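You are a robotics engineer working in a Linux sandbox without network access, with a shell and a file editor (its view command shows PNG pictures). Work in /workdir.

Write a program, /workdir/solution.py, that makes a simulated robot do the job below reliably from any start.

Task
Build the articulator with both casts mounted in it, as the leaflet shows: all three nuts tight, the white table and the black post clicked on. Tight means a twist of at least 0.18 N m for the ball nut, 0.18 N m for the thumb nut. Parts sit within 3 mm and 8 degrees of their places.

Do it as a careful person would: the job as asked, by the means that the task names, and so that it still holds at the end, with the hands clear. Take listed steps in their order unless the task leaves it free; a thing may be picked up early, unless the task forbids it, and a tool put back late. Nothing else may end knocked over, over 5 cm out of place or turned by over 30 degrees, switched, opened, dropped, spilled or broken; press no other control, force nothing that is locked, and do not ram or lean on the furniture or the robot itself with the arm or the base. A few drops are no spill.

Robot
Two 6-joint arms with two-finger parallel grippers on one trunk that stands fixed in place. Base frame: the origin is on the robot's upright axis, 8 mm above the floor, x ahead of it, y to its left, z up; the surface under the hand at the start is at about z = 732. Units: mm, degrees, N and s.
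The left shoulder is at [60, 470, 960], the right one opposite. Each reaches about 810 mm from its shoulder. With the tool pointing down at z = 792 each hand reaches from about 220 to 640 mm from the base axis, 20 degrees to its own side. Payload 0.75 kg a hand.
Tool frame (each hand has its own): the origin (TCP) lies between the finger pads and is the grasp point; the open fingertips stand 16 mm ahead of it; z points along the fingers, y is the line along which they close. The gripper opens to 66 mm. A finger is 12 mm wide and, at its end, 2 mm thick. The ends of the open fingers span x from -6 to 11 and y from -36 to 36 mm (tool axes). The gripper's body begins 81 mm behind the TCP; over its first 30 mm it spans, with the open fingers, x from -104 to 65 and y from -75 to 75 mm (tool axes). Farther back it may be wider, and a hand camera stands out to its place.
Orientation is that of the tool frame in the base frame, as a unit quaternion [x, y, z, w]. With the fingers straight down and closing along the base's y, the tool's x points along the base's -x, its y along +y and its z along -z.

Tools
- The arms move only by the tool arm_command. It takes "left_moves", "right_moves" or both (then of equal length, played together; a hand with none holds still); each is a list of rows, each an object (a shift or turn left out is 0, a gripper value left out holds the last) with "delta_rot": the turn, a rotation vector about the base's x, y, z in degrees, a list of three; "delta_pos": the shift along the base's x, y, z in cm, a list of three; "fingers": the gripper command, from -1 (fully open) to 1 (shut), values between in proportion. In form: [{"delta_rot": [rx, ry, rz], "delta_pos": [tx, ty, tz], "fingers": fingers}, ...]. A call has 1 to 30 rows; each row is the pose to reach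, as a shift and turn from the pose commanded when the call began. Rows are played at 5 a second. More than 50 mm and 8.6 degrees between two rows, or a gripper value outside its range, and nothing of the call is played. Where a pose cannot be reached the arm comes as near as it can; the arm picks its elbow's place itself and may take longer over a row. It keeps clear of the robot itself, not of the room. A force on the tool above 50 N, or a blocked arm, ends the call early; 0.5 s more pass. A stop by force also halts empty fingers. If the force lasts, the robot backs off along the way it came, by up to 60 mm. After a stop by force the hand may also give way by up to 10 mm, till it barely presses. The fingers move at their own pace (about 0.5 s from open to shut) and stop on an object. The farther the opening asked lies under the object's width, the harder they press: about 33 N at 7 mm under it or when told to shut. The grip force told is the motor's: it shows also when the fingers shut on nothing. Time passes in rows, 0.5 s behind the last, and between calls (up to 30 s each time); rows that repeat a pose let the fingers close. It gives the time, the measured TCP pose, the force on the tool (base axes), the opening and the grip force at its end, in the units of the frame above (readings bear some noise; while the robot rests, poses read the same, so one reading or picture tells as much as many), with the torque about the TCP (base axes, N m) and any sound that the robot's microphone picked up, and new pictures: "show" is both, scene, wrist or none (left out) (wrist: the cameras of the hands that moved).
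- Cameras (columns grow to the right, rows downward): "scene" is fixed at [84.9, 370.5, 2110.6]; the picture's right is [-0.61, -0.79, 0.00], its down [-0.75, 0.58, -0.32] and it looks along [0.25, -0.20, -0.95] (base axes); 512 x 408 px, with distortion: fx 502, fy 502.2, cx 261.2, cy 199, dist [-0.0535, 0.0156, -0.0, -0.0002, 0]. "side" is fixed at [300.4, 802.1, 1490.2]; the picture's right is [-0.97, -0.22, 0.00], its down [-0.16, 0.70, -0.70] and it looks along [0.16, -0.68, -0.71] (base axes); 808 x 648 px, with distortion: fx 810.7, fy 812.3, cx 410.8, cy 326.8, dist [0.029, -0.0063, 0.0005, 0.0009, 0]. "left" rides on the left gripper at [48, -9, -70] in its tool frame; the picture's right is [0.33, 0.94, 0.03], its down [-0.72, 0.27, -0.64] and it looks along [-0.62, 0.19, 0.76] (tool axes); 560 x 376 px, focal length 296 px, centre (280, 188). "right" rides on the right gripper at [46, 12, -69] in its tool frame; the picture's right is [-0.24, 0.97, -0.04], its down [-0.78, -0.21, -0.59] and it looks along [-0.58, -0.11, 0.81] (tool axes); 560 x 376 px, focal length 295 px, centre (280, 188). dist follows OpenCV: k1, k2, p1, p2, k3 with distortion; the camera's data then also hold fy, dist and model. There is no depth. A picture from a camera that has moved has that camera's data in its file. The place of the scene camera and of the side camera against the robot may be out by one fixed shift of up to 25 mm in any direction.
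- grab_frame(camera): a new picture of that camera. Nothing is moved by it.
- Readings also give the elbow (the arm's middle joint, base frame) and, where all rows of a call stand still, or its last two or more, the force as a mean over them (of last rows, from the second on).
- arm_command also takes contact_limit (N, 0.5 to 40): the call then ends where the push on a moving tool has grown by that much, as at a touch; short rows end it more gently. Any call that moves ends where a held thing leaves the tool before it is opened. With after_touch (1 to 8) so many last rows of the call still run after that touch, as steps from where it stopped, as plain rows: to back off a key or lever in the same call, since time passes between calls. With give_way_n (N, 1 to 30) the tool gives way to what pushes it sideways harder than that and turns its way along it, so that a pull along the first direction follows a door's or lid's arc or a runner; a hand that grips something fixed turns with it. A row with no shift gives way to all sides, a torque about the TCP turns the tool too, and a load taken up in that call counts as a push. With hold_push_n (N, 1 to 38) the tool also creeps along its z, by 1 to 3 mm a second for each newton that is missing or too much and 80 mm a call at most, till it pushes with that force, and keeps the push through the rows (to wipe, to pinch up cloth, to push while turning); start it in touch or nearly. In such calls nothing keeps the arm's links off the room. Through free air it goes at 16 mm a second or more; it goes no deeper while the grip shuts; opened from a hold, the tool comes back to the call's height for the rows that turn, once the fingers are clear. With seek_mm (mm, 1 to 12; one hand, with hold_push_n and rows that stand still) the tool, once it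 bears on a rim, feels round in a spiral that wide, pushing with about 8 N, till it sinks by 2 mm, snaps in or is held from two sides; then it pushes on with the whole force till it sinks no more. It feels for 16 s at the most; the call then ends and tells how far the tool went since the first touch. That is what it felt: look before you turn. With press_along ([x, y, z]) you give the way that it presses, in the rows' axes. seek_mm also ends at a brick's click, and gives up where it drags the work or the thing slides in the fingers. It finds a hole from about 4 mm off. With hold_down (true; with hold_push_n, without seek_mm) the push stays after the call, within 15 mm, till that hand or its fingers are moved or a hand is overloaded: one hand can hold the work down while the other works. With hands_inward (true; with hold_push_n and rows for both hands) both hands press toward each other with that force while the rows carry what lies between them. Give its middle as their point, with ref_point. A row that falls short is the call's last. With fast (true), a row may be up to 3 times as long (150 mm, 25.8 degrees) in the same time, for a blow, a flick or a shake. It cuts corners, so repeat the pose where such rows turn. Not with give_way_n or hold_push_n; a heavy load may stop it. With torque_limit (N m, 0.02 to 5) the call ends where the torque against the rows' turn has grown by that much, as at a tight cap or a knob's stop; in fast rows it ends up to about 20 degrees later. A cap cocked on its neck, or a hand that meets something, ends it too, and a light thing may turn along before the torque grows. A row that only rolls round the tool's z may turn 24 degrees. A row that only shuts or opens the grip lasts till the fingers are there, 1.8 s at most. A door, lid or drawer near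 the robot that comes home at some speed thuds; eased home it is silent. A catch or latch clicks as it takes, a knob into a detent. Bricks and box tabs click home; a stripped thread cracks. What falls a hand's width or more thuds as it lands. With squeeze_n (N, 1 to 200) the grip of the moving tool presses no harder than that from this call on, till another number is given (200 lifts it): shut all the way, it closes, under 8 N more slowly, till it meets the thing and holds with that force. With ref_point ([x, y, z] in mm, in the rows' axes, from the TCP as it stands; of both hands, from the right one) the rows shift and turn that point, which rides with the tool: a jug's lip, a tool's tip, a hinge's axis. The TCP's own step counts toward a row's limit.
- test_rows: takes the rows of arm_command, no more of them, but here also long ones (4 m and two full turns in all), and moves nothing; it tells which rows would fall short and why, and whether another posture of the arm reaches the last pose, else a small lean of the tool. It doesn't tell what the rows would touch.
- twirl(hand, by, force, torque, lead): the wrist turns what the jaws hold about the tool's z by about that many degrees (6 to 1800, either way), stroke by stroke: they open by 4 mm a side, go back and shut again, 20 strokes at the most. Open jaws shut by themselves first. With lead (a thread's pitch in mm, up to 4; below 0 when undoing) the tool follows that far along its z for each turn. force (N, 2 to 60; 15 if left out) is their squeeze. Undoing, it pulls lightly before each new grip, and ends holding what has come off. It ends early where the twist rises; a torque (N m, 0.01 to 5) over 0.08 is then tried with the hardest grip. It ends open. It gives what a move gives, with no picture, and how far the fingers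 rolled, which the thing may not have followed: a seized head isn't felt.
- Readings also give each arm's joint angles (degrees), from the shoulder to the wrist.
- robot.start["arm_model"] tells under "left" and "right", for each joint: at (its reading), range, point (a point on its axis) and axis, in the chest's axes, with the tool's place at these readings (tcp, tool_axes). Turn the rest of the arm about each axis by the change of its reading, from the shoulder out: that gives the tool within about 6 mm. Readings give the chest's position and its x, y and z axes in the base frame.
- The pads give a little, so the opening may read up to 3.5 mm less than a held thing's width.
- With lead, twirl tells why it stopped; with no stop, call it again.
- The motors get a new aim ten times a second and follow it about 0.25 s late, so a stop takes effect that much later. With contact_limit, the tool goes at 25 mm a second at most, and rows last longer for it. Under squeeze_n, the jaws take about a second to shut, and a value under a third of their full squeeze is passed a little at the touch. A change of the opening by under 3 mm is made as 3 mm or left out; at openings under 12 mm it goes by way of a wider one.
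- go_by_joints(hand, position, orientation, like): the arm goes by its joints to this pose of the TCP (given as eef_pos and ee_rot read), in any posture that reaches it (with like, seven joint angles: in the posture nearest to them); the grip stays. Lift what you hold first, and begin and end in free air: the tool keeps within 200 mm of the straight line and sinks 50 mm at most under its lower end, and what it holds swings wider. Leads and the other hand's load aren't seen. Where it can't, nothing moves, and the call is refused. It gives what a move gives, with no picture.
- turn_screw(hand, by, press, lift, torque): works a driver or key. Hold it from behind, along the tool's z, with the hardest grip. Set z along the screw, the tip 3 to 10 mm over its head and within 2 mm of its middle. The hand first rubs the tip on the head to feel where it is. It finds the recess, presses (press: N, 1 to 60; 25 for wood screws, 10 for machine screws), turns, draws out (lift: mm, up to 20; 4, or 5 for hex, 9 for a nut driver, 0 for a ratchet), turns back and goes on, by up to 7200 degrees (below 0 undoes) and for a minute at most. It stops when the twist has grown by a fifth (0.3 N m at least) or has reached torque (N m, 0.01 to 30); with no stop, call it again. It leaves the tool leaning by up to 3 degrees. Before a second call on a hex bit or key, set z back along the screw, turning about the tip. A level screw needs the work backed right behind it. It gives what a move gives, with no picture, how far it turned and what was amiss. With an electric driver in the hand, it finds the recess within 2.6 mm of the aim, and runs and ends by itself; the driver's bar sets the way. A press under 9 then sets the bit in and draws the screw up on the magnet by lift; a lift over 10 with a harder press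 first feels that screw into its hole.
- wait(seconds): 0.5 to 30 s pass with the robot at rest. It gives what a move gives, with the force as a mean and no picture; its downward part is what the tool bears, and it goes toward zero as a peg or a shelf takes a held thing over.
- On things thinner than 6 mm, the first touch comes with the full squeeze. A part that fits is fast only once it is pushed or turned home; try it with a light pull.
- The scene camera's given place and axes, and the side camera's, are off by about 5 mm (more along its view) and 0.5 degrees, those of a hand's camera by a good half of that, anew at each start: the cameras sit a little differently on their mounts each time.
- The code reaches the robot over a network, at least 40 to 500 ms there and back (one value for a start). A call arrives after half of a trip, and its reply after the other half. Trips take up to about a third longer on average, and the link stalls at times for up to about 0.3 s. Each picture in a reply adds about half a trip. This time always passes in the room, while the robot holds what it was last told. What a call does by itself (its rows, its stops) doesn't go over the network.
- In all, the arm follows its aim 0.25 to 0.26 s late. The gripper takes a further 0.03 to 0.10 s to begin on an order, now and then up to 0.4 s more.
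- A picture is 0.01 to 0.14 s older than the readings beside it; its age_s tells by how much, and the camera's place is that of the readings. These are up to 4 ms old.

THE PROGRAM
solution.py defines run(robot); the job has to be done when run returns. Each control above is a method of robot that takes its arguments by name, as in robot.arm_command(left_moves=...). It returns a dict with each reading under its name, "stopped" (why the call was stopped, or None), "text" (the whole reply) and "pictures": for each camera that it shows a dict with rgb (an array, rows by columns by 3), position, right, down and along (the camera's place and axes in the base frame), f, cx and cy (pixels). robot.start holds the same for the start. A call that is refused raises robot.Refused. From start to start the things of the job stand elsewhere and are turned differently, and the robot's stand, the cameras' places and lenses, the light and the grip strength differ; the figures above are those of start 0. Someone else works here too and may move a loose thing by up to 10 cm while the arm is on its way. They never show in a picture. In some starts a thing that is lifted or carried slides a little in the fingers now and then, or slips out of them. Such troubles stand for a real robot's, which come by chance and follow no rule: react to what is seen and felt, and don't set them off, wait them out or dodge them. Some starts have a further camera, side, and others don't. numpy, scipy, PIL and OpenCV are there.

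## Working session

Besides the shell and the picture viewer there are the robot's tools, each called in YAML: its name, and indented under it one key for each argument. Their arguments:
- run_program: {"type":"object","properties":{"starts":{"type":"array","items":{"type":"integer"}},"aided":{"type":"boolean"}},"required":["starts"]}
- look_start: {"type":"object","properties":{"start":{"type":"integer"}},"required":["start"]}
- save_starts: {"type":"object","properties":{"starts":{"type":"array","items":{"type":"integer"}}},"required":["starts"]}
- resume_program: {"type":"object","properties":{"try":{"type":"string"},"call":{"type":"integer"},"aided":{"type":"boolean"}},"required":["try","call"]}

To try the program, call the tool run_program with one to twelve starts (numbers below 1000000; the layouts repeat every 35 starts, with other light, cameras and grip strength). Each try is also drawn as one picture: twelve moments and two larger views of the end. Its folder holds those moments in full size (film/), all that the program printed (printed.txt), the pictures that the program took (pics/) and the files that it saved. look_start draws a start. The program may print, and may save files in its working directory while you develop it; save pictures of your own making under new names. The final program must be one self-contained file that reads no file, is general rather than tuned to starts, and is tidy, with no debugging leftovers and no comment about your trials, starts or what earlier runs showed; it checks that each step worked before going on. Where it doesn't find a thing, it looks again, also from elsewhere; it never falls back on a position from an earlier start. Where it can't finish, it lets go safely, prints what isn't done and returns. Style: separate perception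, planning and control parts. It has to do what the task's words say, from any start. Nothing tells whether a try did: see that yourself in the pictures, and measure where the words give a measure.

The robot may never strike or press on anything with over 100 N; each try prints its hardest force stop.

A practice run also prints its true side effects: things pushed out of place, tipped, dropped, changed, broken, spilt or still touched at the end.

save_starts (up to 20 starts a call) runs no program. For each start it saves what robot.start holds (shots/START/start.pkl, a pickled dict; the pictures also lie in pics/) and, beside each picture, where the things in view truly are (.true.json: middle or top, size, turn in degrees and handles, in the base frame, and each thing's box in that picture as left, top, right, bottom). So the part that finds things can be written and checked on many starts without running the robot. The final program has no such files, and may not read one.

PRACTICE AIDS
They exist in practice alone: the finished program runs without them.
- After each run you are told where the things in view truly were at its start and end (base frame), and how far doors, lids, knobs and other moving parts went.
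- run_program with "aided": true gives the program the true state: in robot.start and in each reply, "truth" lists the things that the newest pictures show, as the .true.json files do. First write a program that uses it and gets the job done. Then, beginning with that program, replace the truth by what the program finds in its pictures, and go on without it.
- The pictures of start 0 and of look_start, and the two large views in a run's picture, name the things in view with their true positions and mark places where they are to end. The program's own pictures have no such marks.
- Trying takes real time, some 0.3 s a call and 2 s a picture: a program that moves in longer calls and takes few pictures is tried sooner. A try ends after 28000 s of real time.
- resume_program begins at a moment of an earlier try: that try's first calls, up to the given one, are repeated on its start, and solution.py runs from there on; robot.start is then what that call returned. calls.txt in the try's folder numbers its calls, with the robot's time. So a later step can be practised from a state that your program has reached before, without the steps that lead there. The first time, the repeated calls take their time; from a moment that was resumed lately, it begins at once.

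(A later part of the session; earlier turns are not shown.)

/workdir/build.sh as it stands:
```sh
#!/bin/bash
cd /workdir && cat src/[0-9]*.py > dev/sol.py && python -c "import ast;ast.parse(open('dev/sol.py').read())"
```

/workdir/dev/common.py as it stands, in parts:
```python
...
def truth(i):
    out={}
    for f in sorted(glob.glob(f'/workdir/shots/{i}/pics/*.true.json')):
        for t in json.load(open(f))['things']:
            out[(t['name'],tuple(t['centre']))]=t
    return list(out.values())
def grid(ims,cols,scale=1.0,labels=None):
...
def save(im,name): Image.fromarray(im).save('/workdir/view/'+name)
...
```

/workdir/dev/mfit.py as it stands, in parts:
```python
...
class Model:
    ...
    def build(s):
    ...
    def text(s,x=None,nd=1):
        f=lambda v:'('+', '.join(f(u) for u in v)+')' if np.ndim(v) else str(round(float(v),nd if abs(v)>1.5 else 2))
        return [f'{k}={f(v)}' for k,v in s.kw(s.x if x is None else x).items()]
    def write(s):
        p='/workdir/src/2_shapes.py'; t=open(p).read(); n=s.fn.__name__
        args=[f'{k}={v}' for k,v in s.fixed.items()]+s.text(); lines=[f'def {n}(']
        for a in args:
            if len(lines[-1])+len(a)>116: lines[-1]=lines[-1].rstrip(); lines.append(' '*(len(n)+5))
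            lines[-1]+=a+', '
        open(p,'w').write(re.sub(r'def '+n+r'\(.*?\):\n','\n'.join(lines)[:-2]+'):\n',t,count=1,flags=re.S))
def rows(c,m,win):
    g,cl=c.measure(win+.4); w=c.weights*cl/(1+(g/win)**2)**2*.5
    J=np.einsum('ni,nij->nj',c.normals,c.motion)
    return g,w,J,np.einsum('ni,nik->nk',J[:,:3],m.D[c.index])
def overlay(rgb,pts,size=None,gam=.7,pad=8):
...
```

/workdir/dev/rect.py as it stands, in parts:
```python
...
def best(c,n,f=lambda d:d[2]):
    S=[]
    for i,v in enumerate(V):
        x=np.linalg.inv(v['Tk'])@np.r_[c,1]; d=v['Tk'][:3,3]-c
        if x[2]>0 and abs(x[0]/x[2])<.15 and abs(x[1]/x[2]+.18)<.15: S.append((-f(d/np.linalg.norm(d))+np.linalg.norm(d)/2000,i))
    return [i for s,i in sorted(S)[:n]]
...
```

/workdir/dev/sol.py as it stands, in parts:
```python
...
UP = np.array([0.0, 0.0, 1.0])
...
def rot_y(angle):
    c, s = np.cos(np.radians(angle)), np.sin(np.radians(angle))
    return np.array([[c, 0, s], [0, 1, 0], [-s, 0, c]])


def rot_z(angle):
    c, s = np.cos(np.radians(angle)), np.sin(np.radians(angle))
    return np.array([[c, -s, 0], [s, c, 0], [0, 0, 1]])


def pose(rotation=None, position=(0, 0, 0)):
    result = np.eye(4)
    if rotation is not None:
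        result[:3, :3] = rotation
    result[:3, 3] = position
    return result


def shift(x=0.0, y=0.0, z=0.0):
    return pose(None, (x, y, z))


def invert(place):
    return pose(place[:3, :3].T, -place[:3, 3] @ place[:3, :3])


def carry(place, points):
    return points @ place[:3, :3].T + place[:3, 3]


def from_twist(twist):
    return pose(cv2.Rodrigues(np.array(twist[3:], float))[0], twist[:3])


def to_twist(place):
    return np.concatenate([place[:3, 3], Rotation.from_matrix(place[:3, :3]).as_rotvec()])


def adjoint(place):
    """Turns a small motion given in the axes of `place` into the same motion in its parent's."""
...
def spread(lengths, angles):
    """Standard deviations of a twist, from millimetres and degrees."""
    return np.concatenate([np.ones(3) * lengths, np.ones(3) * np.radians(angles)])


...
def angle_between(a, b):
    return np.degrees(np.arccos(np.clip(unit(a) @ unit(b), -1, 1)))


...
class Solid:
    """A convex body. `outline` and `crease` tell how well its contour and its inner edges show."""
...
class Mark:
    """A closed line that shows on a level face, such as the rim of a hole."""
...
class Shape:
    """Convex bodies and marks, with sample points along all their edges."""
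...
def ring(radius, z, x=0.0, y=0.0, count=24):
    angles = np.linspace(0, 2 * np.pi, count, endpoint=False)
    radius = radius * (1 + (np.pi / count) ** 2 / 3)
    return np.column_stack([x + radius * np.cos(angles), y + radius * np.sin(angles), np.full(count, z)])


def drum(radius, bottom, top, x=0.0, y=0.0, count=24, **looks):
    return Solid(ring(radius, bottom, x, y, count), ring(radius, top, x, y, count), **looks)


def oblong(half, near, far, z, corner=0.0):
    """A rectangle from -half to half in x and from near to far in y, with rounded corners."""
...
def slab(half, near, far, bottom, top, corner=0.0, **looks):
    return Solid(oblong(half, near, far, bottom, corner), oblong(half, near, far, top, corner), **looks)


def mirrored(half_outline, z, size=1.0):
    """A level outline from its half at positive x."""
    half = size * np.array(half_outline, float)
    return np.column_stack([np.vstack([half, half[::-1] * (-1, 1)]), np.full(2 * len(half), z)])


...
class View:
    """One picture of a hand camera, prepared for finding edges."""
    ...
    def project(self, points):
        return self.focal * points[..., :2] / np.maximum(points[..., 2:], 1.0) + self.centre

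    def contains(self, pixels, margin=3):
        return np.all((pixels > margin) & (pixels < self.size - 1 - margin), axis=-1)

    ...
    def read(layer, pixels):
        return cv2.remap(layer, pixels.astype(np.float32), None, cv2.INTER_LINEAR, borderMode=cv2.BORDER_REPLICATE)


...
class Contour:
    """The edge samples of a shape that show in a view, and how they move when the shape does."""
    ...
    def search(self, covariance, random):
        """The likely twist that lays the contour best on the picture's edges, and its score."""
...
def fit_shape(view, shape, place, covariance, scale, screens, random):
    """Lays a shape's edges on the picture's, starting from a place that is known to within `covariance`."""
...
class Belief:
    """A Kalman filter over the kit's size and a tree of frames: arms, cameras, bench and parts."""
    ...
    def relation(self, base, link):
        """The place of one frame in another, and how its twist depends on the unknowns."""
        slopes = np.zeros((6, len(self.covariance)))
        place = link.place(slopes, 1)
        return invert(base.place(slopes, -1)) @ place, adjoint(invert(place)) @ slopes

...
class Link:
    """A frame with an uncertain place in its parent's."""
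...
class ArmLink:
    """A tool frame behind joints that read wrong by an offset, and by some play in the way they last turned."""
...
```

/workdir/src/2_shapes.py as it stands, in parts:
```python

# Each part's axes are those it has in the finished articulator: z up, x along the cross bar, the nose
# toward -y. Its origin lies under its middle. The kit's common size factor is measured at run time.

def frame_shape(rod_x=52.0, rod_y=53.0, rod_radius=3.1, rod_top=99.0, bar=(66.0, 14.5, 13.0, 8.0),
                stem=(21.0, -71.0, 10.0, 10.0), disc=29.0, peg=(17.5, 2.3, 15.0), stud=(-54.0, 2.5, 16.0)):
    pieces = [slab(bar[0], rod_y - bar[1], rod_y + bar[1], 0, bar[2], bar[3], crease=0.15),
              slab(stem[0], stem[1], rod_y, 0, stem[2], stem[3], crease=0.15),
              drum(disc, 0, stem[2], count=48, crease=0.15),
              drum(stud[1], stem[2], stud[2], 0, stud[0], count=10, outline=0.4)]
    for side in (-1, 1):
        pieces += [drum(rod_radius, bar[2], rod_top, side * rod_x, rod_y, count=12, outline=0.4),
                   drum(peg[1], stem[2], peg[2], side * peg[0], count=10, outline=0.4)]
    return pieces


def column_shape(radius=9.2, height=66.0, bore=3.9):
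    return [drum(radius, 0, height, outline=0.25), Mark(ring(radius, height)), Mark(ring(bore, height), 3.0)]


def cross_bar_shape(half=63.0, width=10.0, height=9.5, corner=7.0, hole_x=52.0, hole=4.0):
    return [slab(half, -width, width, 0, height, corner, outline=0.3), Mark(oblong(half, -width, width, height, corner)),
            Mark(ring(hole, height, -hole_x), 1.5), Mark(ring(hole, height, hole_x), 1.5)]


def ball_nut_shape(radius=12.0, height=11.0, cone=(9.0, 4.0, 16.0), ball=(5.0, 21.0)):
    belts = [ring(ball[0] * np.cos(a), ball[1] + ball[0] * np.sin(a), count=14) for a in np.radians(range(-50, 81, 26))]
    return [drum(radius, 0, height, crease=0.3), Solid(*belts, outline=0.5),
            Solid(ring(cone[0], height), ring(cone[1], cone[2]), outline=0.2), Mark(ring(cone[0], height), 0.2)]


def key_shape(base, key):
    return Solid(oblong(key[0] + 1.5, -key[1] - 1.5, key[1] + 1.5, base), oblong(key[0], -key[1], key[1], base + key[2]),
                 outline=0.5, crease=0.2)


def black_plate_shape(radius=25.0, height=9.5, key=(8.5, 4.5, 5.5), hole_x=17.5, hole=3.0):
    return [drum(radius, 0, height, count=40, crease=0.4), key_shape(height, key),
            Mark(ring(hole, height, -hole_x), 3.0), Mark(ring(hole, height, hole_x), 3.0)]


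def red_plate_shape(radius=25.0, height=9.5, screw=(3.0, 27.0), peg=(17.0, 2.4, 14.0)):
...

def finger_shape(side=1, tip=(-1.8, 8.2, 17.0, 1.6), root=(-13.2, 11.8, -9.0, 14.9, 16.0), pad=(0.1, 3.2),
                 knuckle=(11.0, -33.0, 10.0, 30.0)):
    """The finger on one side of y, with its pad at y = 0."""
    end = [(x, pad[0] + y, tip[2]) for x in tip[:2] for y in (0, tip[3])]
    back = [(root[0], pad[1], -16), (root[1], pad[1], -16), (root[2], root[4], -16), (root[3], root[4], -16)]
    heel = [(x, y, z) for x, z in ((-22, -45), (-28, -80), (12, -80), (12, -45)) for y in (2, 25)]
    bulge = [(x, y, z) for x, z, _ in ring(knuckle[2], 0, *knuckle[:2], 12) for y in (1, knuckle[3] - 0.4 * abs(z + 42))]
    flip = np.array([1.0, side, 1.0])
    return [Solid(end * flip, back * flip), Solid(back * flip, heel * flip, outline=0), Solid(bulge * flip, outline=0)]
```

View /workdir/view/a.png

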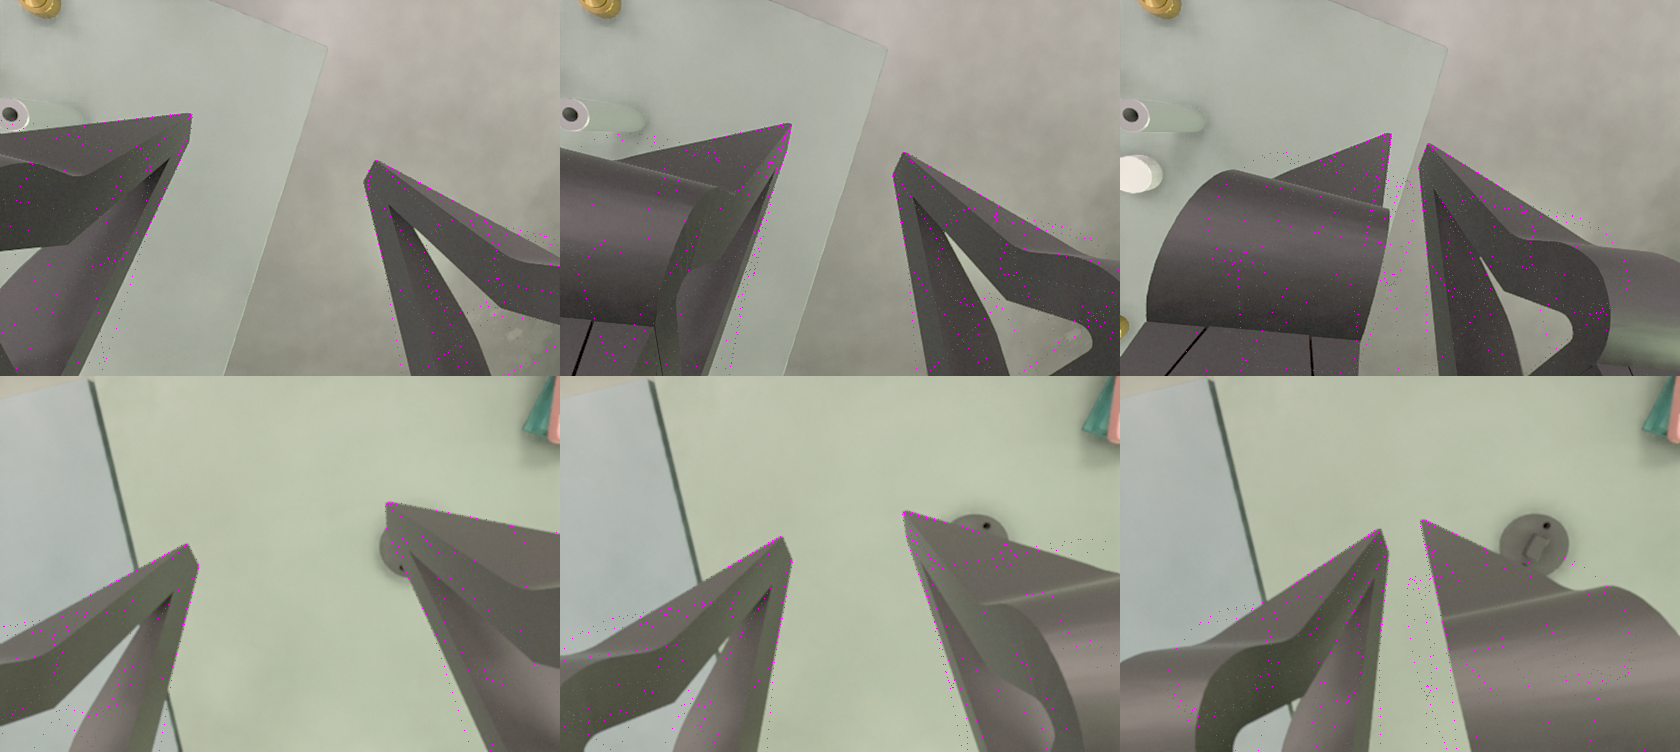

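```bash
cd /workdir/dev && cat >> fing.py <<'E'
pickle.dump([(c[1]@from_twist(c[2]),v.focal,wd,rgb) for c,v,wd,rgb in O[:10]],open('fing.pkl','wb'))
E
python fing.py >/dev/null; cat > fing2.py <<'E'
from mfit import *
from scipy.optimize import minimize
O=pickle.load(open('fing.pkl','rb'))
masks=[]
for X,f,wd,rgb in O:
    g=rgb[...,1].astype(float); m=(g<.55*np.percentile(g,80)).astype(np.uint8); n,l,st,_=cv2.connectedComponentsWithStats(cv2.morphologyEx(m,cv2.MORPH_OPEN,np.ones((7,7))))
    masks.append(np.isin(l,[k for k in range(1,n) if st[k,4]>8000]))
def solids(p):
    tip=finger_shape()[0].corners; back=tip[4:]
    heel=[(p[6],p[7],-45),(p[8],p[9],-45),(p[10],p[7],-45),(p[10],p[9],-45),(-26,8,-80),(-26,25,-80),(p[11],8,-80),(p[11],p[12],-80)]
    bulge=[(x,y,z) for x,z,_ in ring(p[2],0,p[0],p[1],12) for y in (p[3],p[4]-p[5]*(z+35))]
    return tip,np.vstack([back,heel]),np.array(bulge)
def draw(p,X,f,wd):
    m=np.zeros((376,560),np.uint8)
    for s in(1,-1):
        for c in solids(p):
            q=carry(invert(X),(c+(0,wd/2,0))*(1,s,1)); u=f*q[:,:2]/np.maximum(q[:,2:],3)+(279.5,187.5)
            cv2.fillConvexPoly(m,cv2.convexHull(np.round(u*16).astype(np.int32)),1,shift=4)
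    return m>0
tip=finger_shape(); finger_shape=lambda:tip
p0=np.array([11,-35,10,4,30,.3,-22,6,-15,28,12,12,25.])
def cost(p):
    c=0
    for (X,f,wd,_),m in zip(O,masks): d=draw(p,X,f,wd); c+=8*(m&~d).sum()+(d&~m).sum()
    return c+20*((p-p0)**2).sum()
r=minimize(cost,p0,method='Powell',options=dict(maxfev=3000,xtol=.02)); print(cost(p0),r.fun,r.x)
ims=[]
for k in(4,1,3,9,6,8):
    X,f,wd,rgb=O[k]; im=rgb.copy(); im[draw(r.x,X,f,wd),2]=160; ims.append(im)
save(grid(ims,3,.6),'a.png')
E
../build.sh; rm -f ../view/a.png; time python fing2.py
```

```text
295032.0 119010.65122191359 [ 12.1  -46.77  12.73   6.62  28.74  -0.04 -23.61   6.1  -15.    30.9   19.94  11.77  24.72]
real	0m5.154s
user	0m5.275s
sys	0m0.044s
```

View /workdir/view/a.png

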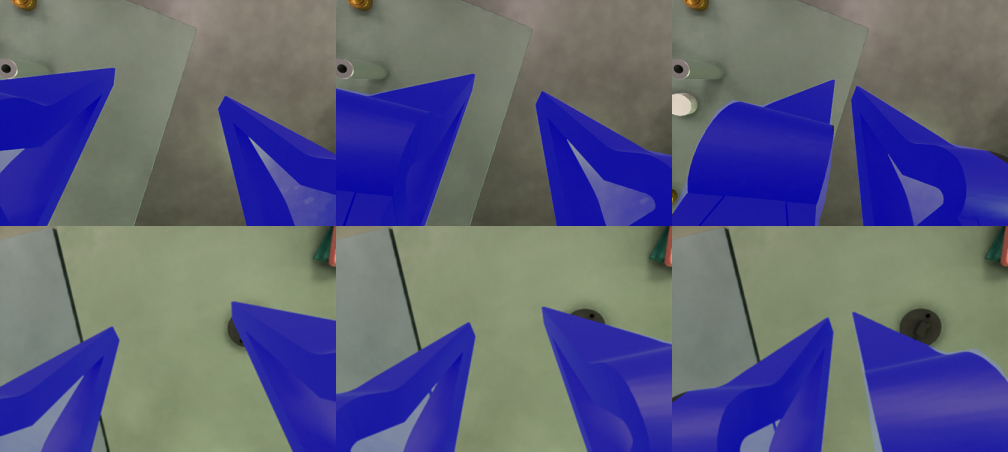

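```bash
cd /workdir/src && python - <<'E'
s=open('2_shapes.py').read()
s=s[:s.index("def finger_shape")]+'''def finger_shape(side):
    """The finger on one side of y, with the tip of its pad at y = 0."""
    flip = np.array([1.0, side, 1.0])
    end = flip * [(x, y, 17.0) for x in (-1.8, 8.2) for y in (0.1, 1.7)]
    waist = flip * [(-13.2, 3.2, -16), (11.8, 3.2, -16), (-9.0, 16.0, -16), (14.9, 16.0, -16)]
    heel = flip * [(-23.6, 6, -45), (-15, 31, -45), (20, 6, -45), (20, 31, -45), *product((-26, 12), (8, 25), (-80,))]
    knuckle = flip * [(x, y, z) for x, z, _ in ring(12.7, 0, 12.1, -46.8, 12) for y in (6.6, 29.0)]
    return [Solid(end, waist), Solid(waist, heel, outline=0), Solid(knuckle, outline=0)]

'''
open('2_shapes.py','w').write(s)
E
../build.sh; cd ../dev; cat > ba.py <<'E'
from mfit import *
import sys,time
KIND={'articulator frame':'frame','upper arm':'upper_arm','cross bar':'cross_bar','black mounting plate':'black_plate','red mounting plate':'red_plate','wax bite':'wax','yellow mounted cast':'yellow_cast','blue mounted cast':'blue_cast','pin table':'table','thumb nut':'thumb_nut','ball nut':'ball_nut','column':'column','prop post':'post','incisal pin':'pin'}
M={k:Model(getattr(sol,k+'_shape')) for k in KIND.values()}
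FING={s:Shape(finger_shape(s)) for s in(1,-1)}
V=pickle.load(open('../runs/008_start21/cal.pkl','rb')); FX=pickle.load(open('fing.pkl','rb'))
B=Belief(); arms={}
for h,k in(('left',0),('right',5)):
    base=Link(B,None,np.eye(4),spread(2,.15)); j=ArmLink(B,h); arms[h]=(base,j,Link(B,None,FX[k][0],spread(.5,.15)))
class Both:
    def __init__(s,base,j): s.base,s.j=base,j
    def place(s,sl=None,sg=1): return s.base.place(sl,sg)@s.j.place(sl,sg)
bench=Link(B,None,shift(400,0,731),spread([1e-3,1e-3,1],1e-3))
parts=[]
for t in truth(21):
    k=KIND[t['name']]; R=rot_z(t['yaw']); sd=spread([1,1,.02],[.02,.02,2]); c=M[k].shape.centre.copy(); c[2]=t['size'][2]/2
    if k=='post': R=rot_z(float(os.environ.get('PY',202)))@rot_y(90); sd=spread([.3,2,2],[10,.5,.01])
    p=np.array(t['centre'])-R@c-(400,0,731)
    if p[2]<2: p[2]=0
    elif k!='post': sd=spread(1,[1,1,2])
    if k in('frame','upper_arm','wax','yellow_cast','blue_cast'): sd[1]=3
    if k=='blue_cast': sd[3:5]=.02
    l=Link(B,bench,pose(R,p),sd); l.kind=k; parts.append(l)
for v in V:
    v['view']=View(v); v['view'].soft_grain=v['view'].grain=None; v['slop']=Link(B,Both(*arms[v['h']][:2]),np.eye(4),spread(.3,.1))
    dq=v['q']-v['q0']; v['ways']=np.tanh(dq*2)
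def setview(v):
    base,j,cam=arms[v['h']]; j.joints=v['q']; j.ways=v['ways']; cam.parent=v['slop']; return cam
def screens(cam,l):
    Ti=invert(cam.place())
    return [(FING[s],invert(cam.local)@shift(y=s*32.9),1.) for s in FING]+[(M[o.kind].shape,Ti@o.place(),0) for o in parts if o is not l and np.linalg.norm(o.local[:3,3]-l.local[:3,3])<200]
n0=len(B.covariance); pr0=1/np.diag(B.covariance); pr0[0]=1e12; cur=np.zeros(n0)
def nudge(d):
    global cur
    cur=cur+d
    for l in B.links: l.nudge(d[l.span])
if os.path.exists('ba.npy'): nudge(np.load('ba.npy'))
else:
    rnd=np.random.default_rng(0); P0=B.covariance.copy()
    for it in range(3):
        A=np.diag(pr0); b=-pr0*cur
        for v in V:
            sl=np.zeros((6,n0)); T=setview(v).place(sl); H=adjoint(invert(T))@sl; W=1/spread(3,.5)**2; A+=H.T*W@H; b+=H.T*W@to_twist(invert(T)@v['Tk'])
        nudge(np.linalg.solve(A,b))
    for it,s in enumerate((3,1.5)):
        A=np.diag(pr0); b=-pr0*cur
        for v in V:
            cam=setview(v); vw=View(v)
            for l in parts:
                T,H=B.relation(cam,l)
                if not 50<T[2,3]<300 or not vw.contains(vw.project(T[:3,3])) or l.kind=='post': continue
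                f=fit_shape(vw,M[l.kind].shape,T,np.diag(spread(s,.5)**2),1,screens(cam,l),rnd)
                if f and f.share>.6 and f.quality>.45: A+=H[:3].T@H[:3]; b+=H[:3].T@to_twist(invert(T)@f.place)[:3]
        nudge(np.linalg.solve(A,b))
off={};N=n0
for k,m in M.items(): off[k]=N; N+=len(m.x)
for win in map(float,sys.argv[1:]):
    A=np.zeros((N,N)); b=np.zeros(N); Q={k:[] for k in M}; OV={k:[] for k in M}
    for i,v in enumerate(V):
        cam=setview(v)
        for l in parts:
            T,H=B.relation(cam,l); m=M[l.kind]; c3=carry(T,m.shape.centre)
            if not 50<c3[2]<300 or not v['view'].contains(v['view'].project(c3),-30): continue
            c=Contour(v['view'],m.shape,T,1,screens(cam,l))
            if c.share<.35 or len(c.index)<8: continue
            g,w,J,D=rows(c,m,win); nz=np.flatnonzero(abs(H).sum(0)); sl=np.r_[nz,off[l.kind]:off[l.kind]+len(m.x)]
            F=np.hstack([J@H[:,nz],D]); A[np.ix_(sl,sl)]+=F.T*w@F*.3; b[sl]+=F.T*w@g*.3; Q[l.kind].append(2*w.sum()/c.weights.sum())
            if c.share>.8: OV[l.kind].append((c3[2],i,c.pixels,angle_between(-c3,T[:3,2])))
    pr=np.r_[pr0,np.concatenate([1/(1.*m.unit)**2 for m in M.values()])]
    d=np.linalg.solve(A+np.diag(pr),b-pr*np.r_[cur,np.concatenate([m.x-m.x0 for m in M.values()])]); nudge(d[:n0])
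    for k,m in M.items(): m.x+=d[off[k]:][:len(m.x)]; m.build()
    print(win,' '.join(f'{k[:5]} {np.mean(q):.2f}' for k,q in Q.items()))
np.save('ba.npy',cur); pickle.dump(OV,open('ov.pkl','wb'))
for k,m in M.items(): m.write(); print(k,*m.text())
deg=np.array([1,1,1,57.3,57.3,57.3])
for h,(base,j,cam) in arms.items(): print(h,cur[base.span]*deg,j.errors,cur[cam.span]*deg,'slop',np.std([cur[v['slop'].span]*deg for v in V if v['h']==h],0))
print(bench.local[2,3],[(l.kind,(cur[l.span]*deg).round(1).tolist()) for l in parts])
E
cat > ov.py <<'E'
from mfit import *
import sys
V=pickle.load(open('../runs/008_start21/cal.pkl','rb')); OV=pickle.load(open('ov.pkl','rb')); ims=[]; lab=[]
size=int(sys.argv[1]); n=int(sys.argv[2])
for k in sys.argv[3:]:
    o=sorted(OV[k],key=lambda a:a[0])[:10]; o.sort(key=lambda a:a[3])
    for j in np.linspace(0,len(o)-1,n).round().astype(int): ims.append(overlay(V[o[j][1]]['rgb'],o[j][2],size)); lab.append(o[j][1])
save(grid(ims,1600//size,labels=lab),'a.png')
E
rm -f ba.npy ../view/a.png; export OPENBLAS_NUM_THREADS=1; time python ba.py 3 3 2 2 1.5 1 && python ov.py 400 2 frame upper_arm yellow_cast blue_cast wax post
```

```text
3.0 frame 0.66 upper 0.62 cross 0.65 black 0.72 red_p 0.67 wax 0.48 yello 0.46 blue_ 0.45 table 0.78 thumb 0.73 ball_ 0.76 colum 0.60 post 0.48 pin 0.66
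3.0 frame 0.77 upper 0.73 cross 0.78 black 0.88 red_p 0.77 wax 0.57 yello 0.53 blue_ 0.58 table 0.93 thumb 0.82 ball_ 0.83 colum 0.74 post 0.55 pin 0.71
2.0 frame 0.75 upper 0.69 cross 0.78 black 0.86 red_p 0.76 wax 0.53 yello 0.46 blue_ 0.59 table 0.92 thumb 0.79 ball_ 0.81 colum 0.75 post 0.51 pin 0.70
2.0 frame 0.77 upper 0.73 cross 0.81 black 0.87 red_p 0.82 wax 0.55 yello 0.50 blue_ 0.65 table 0.92 thumb 0.80 ball_ 0.83 colum 0.79 post 0.53 pin 0.71
1.5 frame 0.75 upper 0.75 cross 0.78 black 0.83 red_p 0.79 wax 0.48 yello 0.43 blue_ 0.62 table 0.89 thumb 0.75 ball_ 0.78 colum 0.75 post 0.47 pin 0.66
1.0 frame 0.63 upper 0.70 cross 0.71 black 0.76 red_p 0.71 wax 0.37 yello 0.35 blue_ 0.54 table 0.82 thumb 0.68 ball_ 0.68 colum 0.65 post 0.39 pin 0.57
frame rod_x=53.2 rod_y=54.3 rod_radius=3.5 rod_top=96.9 bar=(67.5, 15.1, 12.1, 7.4) stem=(20.9, -73.0, 12.2, 10.7) disc=29.8 peg=(17.9, 2.2, 14.3) stud=(-54.5, 2.9, 16.4)
upper_arm bar=(66.6, 12.5, 0.39, 12.0, 8.5) hinge=(53.2, 54.2, 8.8, 13.4) stem=(13.4, -65.5, 8.8, 8.6) peg_y=17.4 hole=3.4 pin_y=-54.1 stud=(2.0, 19.3)
cross_bar half=64.5 width=10.7 height=8.5 corner=7.5 hole_x=53.1 hole=4.3
black_plate radius=25.6 height=8.8 key=(8.6, 4.8, 5.7) hole_x=18.3 hole=2.8
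red_plate radius=25.8 height=8.0 screw=(2.7, 26.3) peg=(17.7, 2.1, 13.5)
wax edge=((28.5, 22.0), (30.7, 17.8), (27.4, 2.5), (23.8, -5.4), (20.1, -12.9), (6.0, -21.6)) height=6.2 inset=0.94
yellow_cast edge=((30.7, 23.0), (31.9, 12.8), (29.6, 0.75), (22.8, -12.1), (16.3, -18.3), (6.1, -23.8)) foot=23.7 body=(17.6, 23.5) arch=((23.6, 17.1), (21.3, 1.6), (13.9, -9.8), (5.0, -15.0)) top=35.3
blue_cast edge=((30.6, 22.8), (32.2, 13.3), (29.4, 0.54), (22.9, -11.1), (15.8, -17.7), (5.9, -23.2)) head=(23.8, 35.1) body=(11.0, 23.5) inset=0.99 key=(8.8, 5.0, 5.6) arch=((23.5, 17.4), (20.2, 1.9), (14.0, -9.9), (4.9, -14.9))
table radius=14.5 height=11.8
thumb_nut radius=12.1 height=13.5 bore=3.0
ball_nut radius=12.3 height=8.9 cone=(8.6, 4.2, 16.1) ball=(5.5, 19.1)
column radius=9.5 height=63.9 bore=4.0
post radius=6.2 shoulder=28.8 tip=4.6 height=29.6
pin shaft=2.8 radius=7.0 neck=94.1 height=108.9
left [ 0.27  2.28 -0.55  0.16  0.06  0.01] [ 0.22 -0.06  0.02 -0.71  0.31 -0.45 -0.05 -0.07 -0.01 -0.07  0.   -0.  ] [-0.07  0.26 -0.51 -0.04  0.07  0.05] slop [0.2  0.18 0.22 0.05 0.05 0.05]
right [-2.56 -2.03 -0.3  -0.23 -0.03 -0.12] [ 0.14  0.04  0.14 -0.33 -1.3  -1.32  0.   -0.07  0.   -0.01  0.   -0.03] [-0.26  0.38  0.04 -0.12 -0.01  0.01] slop [0.28 0.25 0.23 0.05 0.08 0.05]
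731.2107247991827 [('frame', [-0.3, -0.3, 0.0, 0.0, -0.0, 0.0]), ('column', [0.1, 0.4, 0.0, 0.0, -0.0, -0.1]), ('column', [0.0, 0.3, -0.0, -0.0, 0.0, -0.1]), ('cross_bar', [0.3, 0.2, -1.3, -0.9, -0.4, 0.3]), ('black_plate', [-0.1, -0.1, -0.0, -0.0, 0.0, 0.0]), ('yellow_cast', [-0.0, -1.2, 0.0, 0.0, -0.0, 0.2]), ('wax', [-0.4, -0.1, 1.9, -1.8, -0.2, -0.4]), ('blue_cast', [-0.4, -0.4, -0.0, 0.3, -0.0, 0.5]), ('red_plate', [-0.7, 0.1, -0.0, -0.0, -0.0, 0.3]), ('upper_arm', [-0.5, -1.1, -1.5, -0.3, -0.0, 0.3]), ('pin', [0.9, 0.5, -2.1, 0.0, -0.9, 0.1]), ('ball_nut', [-0.4, 0.1, -0.0, -0.0, 0.0, -0.1]), ('ball_nut', [0.0, 0.2, -0.0, -0.0, 0.0, 0.4]), ('table', [-0.6, 0.3, -0.0, 0.0, -0.0, 0.0]), ('thumb_nut', [0.2, 0.1, -0.4, 0.0, 0.0, 0.3]), ('post', [0.7, 0.7, 0.6, 0.2, 0.7, -0.0])]
real	0m16.504s
user	0m15.873s
sys	0m0.612s
```

View /workdir/view/a.png

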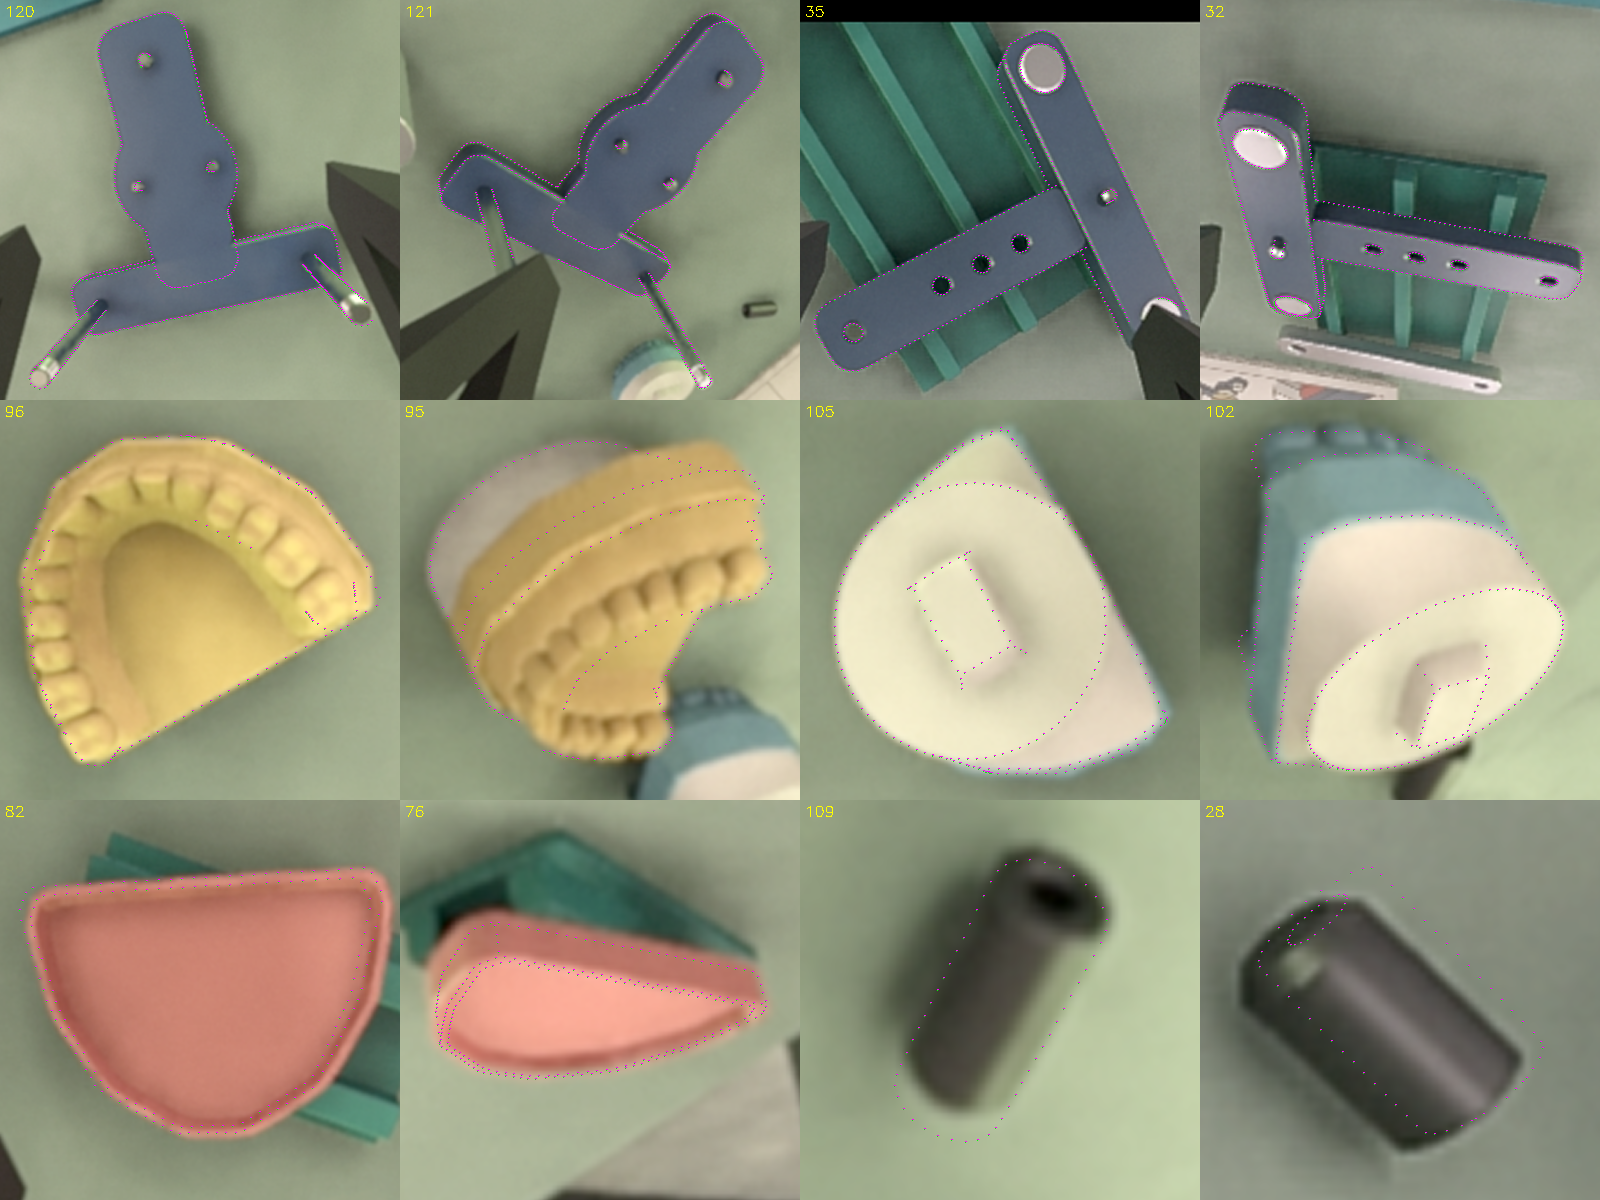

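```bash
cd /workdir/dev && python - <<'E'
from common import *
L=pickle.load(open('/workdir/runs/008_start21/log.pkl','rb'))
for h in L:
    print([(t['centre'],t['yaw']) for e in L[h] for t in (e.get('truth') or e.get('fing',{}).get('truth') or []) if t['name']=='prop post'][::6])
for s in(0,1,20):
    L=pickle.load(open(f'/workdir/runs/006_start{s}/log.pkl','rb')); L=L if isinstance(L,dict) else {0:L}
    print([t['centre'] for t in truth(s) if t['name']=='prop post'],[[(*t['centre'][:2],) for e in L[h] for t in (e.get('truth') or []) if t['name']=='prop post'][::5] for h in L])
S={}
for i in range(35):
    T=truth(i); d={t['name']:t for t in T}
    ref={'articulator frame':378.,'upper arm':287.,'cross bar':161.}; k=[n for n in ref if n in d]
    s=sum(sum(d[n]['size']) for n in k)/sum(ref[n] for n in k); z=np.median([t['centre'][2]-t['size'][2]/2 for t in T if 'plate' in t['name'] or 'cast' in t['name'] or 'frame' in t['name']])
    for t in T: S.setdefault(t['name'],[]).append([*np.array(t['size'])/s,(t['centre'][2]-z)/s])
for k,v in S.items(): v=np.array(v); print(k,v[:,:3].mean(0),np.percentile(v[:,3],[5,50,95]))
E
tail -5 ../runs/008_start21/calls.txt | cut -c1-200
```

```text
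[([618.0, -66.0, 738.0], 22.0), ([618.0, -66.0, 738.0], 22.0), ([618.0, -66.0, 738.0], 22.0), ([618.0, -66.0, 738.0], 22.0), ([618.0, -66.0, 738.0], 22.0), ([618.0, -66.0, 738.0], 22.0), ([618.0, -66.0, 738.0], 22.0), ([618.0, -66.0, 738.0], 22.0), ([618.0, -66.0, 738.0], 22.0), ([618.0, -66.0, 738.0], 22.0), ([618.0, -66.0, 738.0], 22.0), ([618.0, -66.0, 738.0], 22.0), ([618.0, -66.0, 738.0], 22.0)]
[([618.0, -66.0, 738.0], 22.0), ([618.0, -66.0, 738.0], 22.0), ([618.0, -66.0, 738.0], 22.0), ([618.0, -66.0, 738.0], 22.0), ([618.0, -66.0, 738.0], 22.0), ([618.0, -66.0, 738.0], 22.0), ([618.0, -66.0, 738.0], 22.0), ([618.0, -66.0, 738.0], 22.0), ([618.0, -66.0, 738.0], 22.0), ([618.0, -66.0, 738.0], 22.0), ([618.0, -66.0, 738.0], 22.0)]
[[542.0, 405.0, 739.0]] [[(542.0, 405.0), (542.0, 405.0), (542.0, 405.0), (542.0, 405.0), (542.0, 405.0), (542.0, 405.0), (542.0, 405.0), (542.0, 405.0), (542.0, 405.0)], [(542.0, 405.0), (542.0, 405.0), (542.0, 405.0), (542.0, 405.0), (542.0, 405.0), (542.0, 405.0), (542.0, 405.0), (542.0, 405.0), (542.0, 405.0)]]
[[591.0, -48.0, 738.0]] [[(591.0, -48.0), (591.0, -48.0), (591.0, -48.0), (591.0, -48.0), (591.0, -48.0), (591.0, -48.0), (591.0, -48.0), (591.0, -48.0), (591.0, -48.0)], [(591.0, -48.0), (591.0, -48.0), (591.0, -48.0), (591.0, -48.0), (591.0, -48.0), (591.0, -48.0), (591.0, -48.0), (591.0, -48.0), (591.0, -48.0)]]
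[[318.0, 134.0, 743.0]] [[(318.0, 134.0), (318.0, 134.0), (318.0, 134.0), (318.0, 134.0), (318.0, 134.0), (318.0, 134.0), (318.0, 134.0), (318.0, 134.0), (318.0, 134.0)], [(318.0, 134.0), (318.0, 134.0), (318.0, 134.0), (318.0, 134.0), (318.0, 134.0), (318.0, 134.0), (318.0, 134.0), (318.0, 134.0), (318.0, 134.0)]]
articulator frame [135.56 143.19  99.69] [49.32 49.74 50.56]
column [19.48 19.48 65.71] [32.24 32.86 42.33]
cross bar [129.81  21.26   9.75] [19.49 21.23 22.48]
black mounting plate [51.99 51.99 15.53] [7.29 7.79 8.17]
yellow mounted cast [65.45 47.82 36.74] [17.91 18.26 19.05]
wax bite [63.81 45.83  8.77] [19.17 20.22 21.56]
blue mounted cast [65.45 47.82 42.66] [20.76 21.24 21.47]
red mounting plate [51.99 51.99 28.05] [13.54 13.98 14.28]
upper arm [133.69 132.71  20.34] [25.19 26.49 28.87]
incisal pin [ 13.93  13.93 109.84] [63.88 64.41 65.06]
ball nut [25.14 25.14 26.29] [12.59 12.98 22.44]
pin table [29.06 29.06 13.58] [ 6.39  6.82 16.25]
thumb nut [25.14 25.14 14.58] [ 6.74  7.1  10.45]
prop post [13.58 13.58 30.07] [6.22 6.75 7.08]
412 763.3 s arm_command
413 764.7 s arm_command
414 766.2 s arm_command
415 768.3 s arm_command
416 770.0 s arm_command
```

```bash
cd /workdir/src && python - <<'E'
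s=open('2_shapes.py').read()
fin=s[s.index("def finger_shape"):]
s='''
# Each part's axes are those it has in the finished articulator: z up, x along the cross bar, the nose
# toward -y. Its origin lies under its middle. The kit's common size factor is measured at run time.

FOOT = 1.0  # a chamfered bottom edge shows this far above the underside


def frame_shape(rod=(53.2, 54.3, 3.3, 98.5), height=13.0, bar=(67.5, 15.1, 7.4), stem=(20.9, -73.0, 10.7),
                disc=29.8, peg=(17.9, 2.2, 16.0), stud=(-54.5, 2.9, 17.5)):
    pieces = [slab(bar[0], rod[1] - bar[1], rod[1] + bar[1], FOOT, height, bar[2], crease=0.1),
              slab(stem[0], stem[1], rod[1], FOOT, height, stem[2], crease=0.1),
              drum(disc, FOOT, height, count=48, crease=0.1),
              drum(stud[1], height, stud[2], 0, stud[0], count=10, outline=0.4)]
    for side in (-1, 1):
        pieces += [drum(rod[2], height, rod[3], side * rod[0], rod[1], count=12, outline=0.3),
                   drum(peg[1], height, peg[2], side * peg[0], count=10, outline=0.4)]
    return pieces


def column_shape(radius=9.5, rim=9.3, height=65.0, bore=4.0):
    return [drum(radius, FOOT, height - 0.5, outline=0.3), Mark(ring(rim, height), 0.7), Mark(ring(bore, height), 3.0)]


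def cross_bar_shape(half=64.5, width=10.6, height=9.5, corner=7.5, hole_x=53.1, hole=4.3):
    return [slab(half, -width, width, FOOT, height, corner, outline=0.3),
            Mark(oblong(half, -width, width, height, corner)),
            Mark(ring(hole, height, -hole_x), 1.5), Mark(ring(hole, height, hole_x), 1.5)]


def ball_nut_shape(radius=12.3, height=10.0, cone=(8.6, 4.2, 16.1), ball=(5.5, 20.3)):
    belts = [ring(ball[0] * np.cos(a), ball[1] + ball[0] * np.sin(a), count=14) for a in np.radians(range(-50, 81, 26))]
    return [drum(radius, FOOT, height, crease=0.3), Solid(*belts, outline=0.5),
            Solid(ring(cone[0], height), ring(cone[1], cone[2]), outline=0.2), Mark(ring(cone[0], height), 0.2)]


def key_shape(base, key):
    return Solid(oblong(key[0] + 1.5, -key[1] - 1.5, key[1] + 1.5, base),
                 oblong(key[0], -key[1], key[1], base + key[2]), outline=0.5, crease=0.2)


def black_plate_shape(radius=25.6, height=9.7, key=(8.6, 4.8, 5.7), hole_x=18.1, hole=2.8):
    return [drum(radius, FOOT, height, count=40, crease=0.4), key_shape(height, key),
            Mark(ring(hole, height, -hole_x), 3.0), Mark(ring(hole, height, hole_x), 3.0)]


def red_plate_shape(radius=25.8, height=9.3, screw=(2.7, 27.3), peg=(17.7, 2.1, 14.5)):
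    pieces = [drum(radius, FOOT, height, count=40, crease=0.4), drum(screw[0], height, screw[1], count=12, outline=0.6)]
    for y in (-peg[0], peg[0]):
        pieces += [drum(peg[1], height, peg[2], 0, y, 10, outline=2.0), Mark(ring(peg[1], height, 0, y, 10))]
    return pieces


def teeth_shape(arch, gum, crown, widths):
    line = mirrored(arch, 0)
    return [Solid(*[ring(width, z, x, y, 8) for x, y, _ in pair for width, z in zip(widths, (gum, crown))], outline=0.15)
            for pair in zip(line, line[1:])]


def yellow_cast_shape(edge=((30.5, 23.0), (32.3, 19.0), (29.5, 2.0), (21.0, -14.0), (7.0, -24.0)),
                      foot=23.7, body=(13.0, 25.0), arch=((25.5, 17.5), (22.3, 1.6), (15.0, -10.5), (5.0, -16.5)),
                      top=35.5, widths=(5.5, 4.0)):
    return [Solid(ring(foot, FOOT), mirrored(edge, body[0], 0.95), outline=0.4),
            Solid(mirrored(edge, body[0]), mirrored(edge, body[1]), crease=0.1), *teeth_shape(arch, body[1], top, widths)]


def blue_cast_shape(edge=((30.5, 23.0), (32.3, 19.0), (29.5, 2.0), (21.0, -14.0), (7.0, -24.0)),
                    head=(23.8, 36.5), body=(12.0, 24.5), inset=0.96, key=(8.8, 5.0, 5.6),
                    arch=((25.5, 17.5), (22.3, 1.6), (15.0, -10.5), (5.0, -16.5)), widths=(5.5, 4.0)):
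    return [Solid(ring(*head, count=32), mirrored(edge, body[1], inset)), key_shape(head[1], key),
            Mark(ring(*head, count=32), 0.3), Mark(mirrored(edge, body[1], inset), 0.5),
            Solid(mirrored(edge, body[0]), mirrored(edge, body[1]), outline=0.5), *teeth_shape(arch, body[0], FOOT, widths)]


def wax_shape(edge=((28.5, 22.5), (31.0, 19.0), (28.0, 2.5), (20.5, -12.9), (6.5, -22.3)), height=8.3, inset=0.92):
    return [Solid(mirrored(edge, 0.5), mirrored(edge, height), crease=0.1), Mark(mirrored(edge, height, inset), 0.1)]


def upper_arm_shape(bar=(66.6, 12.5, 13.0, 8.5), hinge=(53.2, 54.2, 8.8, 14.4), stem=(13.4, -65.5, 9.8, 8.6),
                    peg_y=17.6, hole=3.4, pin_y=-54.1, stud=(2.4, 20.0)):
    pieces = [slab(bar[0], hinge[1] - bar[1], hinge[1] + bar[1], FOOT, bar[2], bar[3], crease=0.2),
              slab(stem[0], stem[1], hinge[1], FOOT, stem[2], stem[3], crease=0.2),
              drum(stud[0], bar[2], stud[1], 0, hinge[1], 10, outline=0.4)]
    pieces += [Mark(ring(hinge[2], hinge[3], side * hinge[0], hinge[1])) for side in (-1, 1)]
    return pieces + [Mark(ring(hole, stem[2], 0, y, 16), 0.7) for y in (-peg_y, 0, peg_y, pin_y)]


def table_shape(radius=14.5, height=13.0):
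    return [drum(radius, FOOT, height, outline=0.4), Mark(ring(radius, height))]


def thumb_nut_shape(radius=12.2, height=14.2, bore=3.0):
    return [drum(radius, FOOT, height, crease=0.6), Mark(ring(bore, height), 2.0)]


def post_shape(radius=6.6, shoulder=27.0, tip=4.6, height=30.0):
    return [Solid(ring(radius, 0), ring(radius, shoulder), ring(tip, height)), Mark(ring(3.0, 0), 0.5, -UP)]


def pin_shape(shaft=2.8, radius=7.0, neck=95.0, height=109.6):
    return [drum(shaft, 0, neck, count=12, outline=0.5), drum(radius, neck, height, outline=0.7),
            Mark(ring(radius, height))]


'''+fin
open('2_shapes.py','w').write(s)
E
../build.sh; cd ../dev; export OPENBLAS_NUM_THREADS=1
python - <<'E'
s=open('ba.py').read()
s=s.replace("off={};N=n0","""l=parts[-1]; best=[]; c0=np.array([218,-66,6.8]); rnd=np.random.default_rng(0); vs=[(V[i],View(V[i])) for i in(106,107,109,111,28)]
for yaw in range(0,360,6):
    R=rot_z(yaw)@rot_y(90); l.local=pose(R,c0-R@(0,0,15)); sc=0
    for v,vw in vs: T=B.relation(setview(v),l)[0]; sc+=Contour(vw,M['post'].shape,T,1).search(np.diag(spread(.7,1)**2),rnd)[1]
    best.append((sc,yaw,l.local))
best.sort(key=lambda a:-a[0]); l.local=best[0][2]; cur[l.span]=0; print([(round(float(a),2),b) for a,b,_ in best[:4]])
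off={};N=n0""").replace("1/(1.*m.unit)","1/(2.*m.unit)").replace("    print(win,","    if win<1.1: print(win,").replace("print(bench.local[2,3],[","print(bench.local[2,3]);([")
open('ba.py','w').write(s)
E
rm -f ba.npy ../view/a.png; python ba.py 3 3 3 2 2 2 2 1.5 1.5 1.5 1.2 1.2 1 | cut -c1-330 && python ov.py 266 3 yellow_cast blue_cast wax post column ball_nut red_plate pin
```

```text
[(4.17, 24), (3.94, 18), (3.76, 204), (3.57, 198)]
1.0 frame 0.69 upper 0.75 cross 0.80 black 0.77 red_p 0.73 wax 0.74 yello 0.69 blue_ 0.64 table 0.81 thumb 0.82 ball_ 0.64 colum 0.70 post 0.75 pin 0.59
frame rod=(53.4, 54.4, 3.6, 97.7) height=13.3 bar=(67.6, 15.1, 7.4) stem=(20.9, -73.2, 10.8) disc=29.9 peg=(18.7, 2.5, 15.1) stud=(-54.6, 2.7, 19.6)
upper_arm bar=(66.8, 12.7, 12.4, 8.9) hinge=(53.3, 54.4, 8.8, 14.0) stem=(13.5, -65.6, 9.6, 8.8) peg_y=17.4 hole=3.4 pin_y=-54.2 stud=(2.0, 20.1)
cross_bar half=64.9 width=10.8 height=9.4 corner=8.0 hole_x=53.2 hole=4.2
black_plate radius=25.9 height=9.6 key=(8.7, 4.8, 5.7) hole_x=18.4 hole=2.8
red_plate radius=26.0 height=8.9 screw=(2.7, 27.1) peg=(17.8, 2.1, 14.4)
wax edge=((28.0, 23.6), (32.1, 18.3), (29.8, 1.9), (21.0, -13.3), (6.5, -22.4)) height=8.5 inset=0.93
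yellow_cast edge=((29.7, 24.5), (32.8, 17.8), (30.8, 1.7), (21.4, -14.1), (6.8, -23.2)) foot=24.4 body=(11.1, 22.3) arch=((24.3, 17.2), (21.9, 2.4), (13.7, -9.2), (4.4, -15.7)) top=35.2 widths=(7.3, 3.4)
blue_cast edge=((29.7, 23.7), (32.7, 17.3), (30.3, 1.31), (21.4, -13.9), (6.4, -23.2)) head=(24.0, 36.1) body=(12.6, 24.6) inset=0.98 key=(8.8, 5.1, 5.7) arch=((25.3, 17.0), (22.0, 1.8), (14.6, -10.4), (5.1, -16.1)) widths=(5.6, 2.4)
table radius=14.5 height=12.3
thumb_nut radius=12.2 height=11.3 bore=3.0
ball_nut radius=12.3 height=9.3 cone=(8.6, 5.7, 16.7) ball=(5.6, 19.6)
column radius=9.6 rim=9.6 height=64.6 bore=4.0
post radius=6.4 shoulder=26.6 tip=4.2 height=29.6
pin shaft=2.8 radius=7.1 neck=93.8 height=108.4
left [ 0.04  1.98 -0.43  0.09  0.07  0.02] [ 0.17 -0.18  0.03 -0.7   0.31 -0.47 -0.05 -0.07 -0.   -0.05 -0.    0.01] [-0.07  0.34 -0.65 -0.01  0.06  0.05] slop [0.19 0.18 0.21 0.05 0.05 0.05]
right [-2.   -3.6  -0.33 -0.31 -0.08 -0.11] [ 0.17 -0.05  0.18 -0.32 -1.35 -1.2  -0.02 -0.08  0.   -0.05  0.    0.  ] [ 0.07  0.2  -0.69 -0.14 -0.07 -0.06] slop [0.22 0.21 0.19 0.05 0.06 0.03]
731.1870871349765
```

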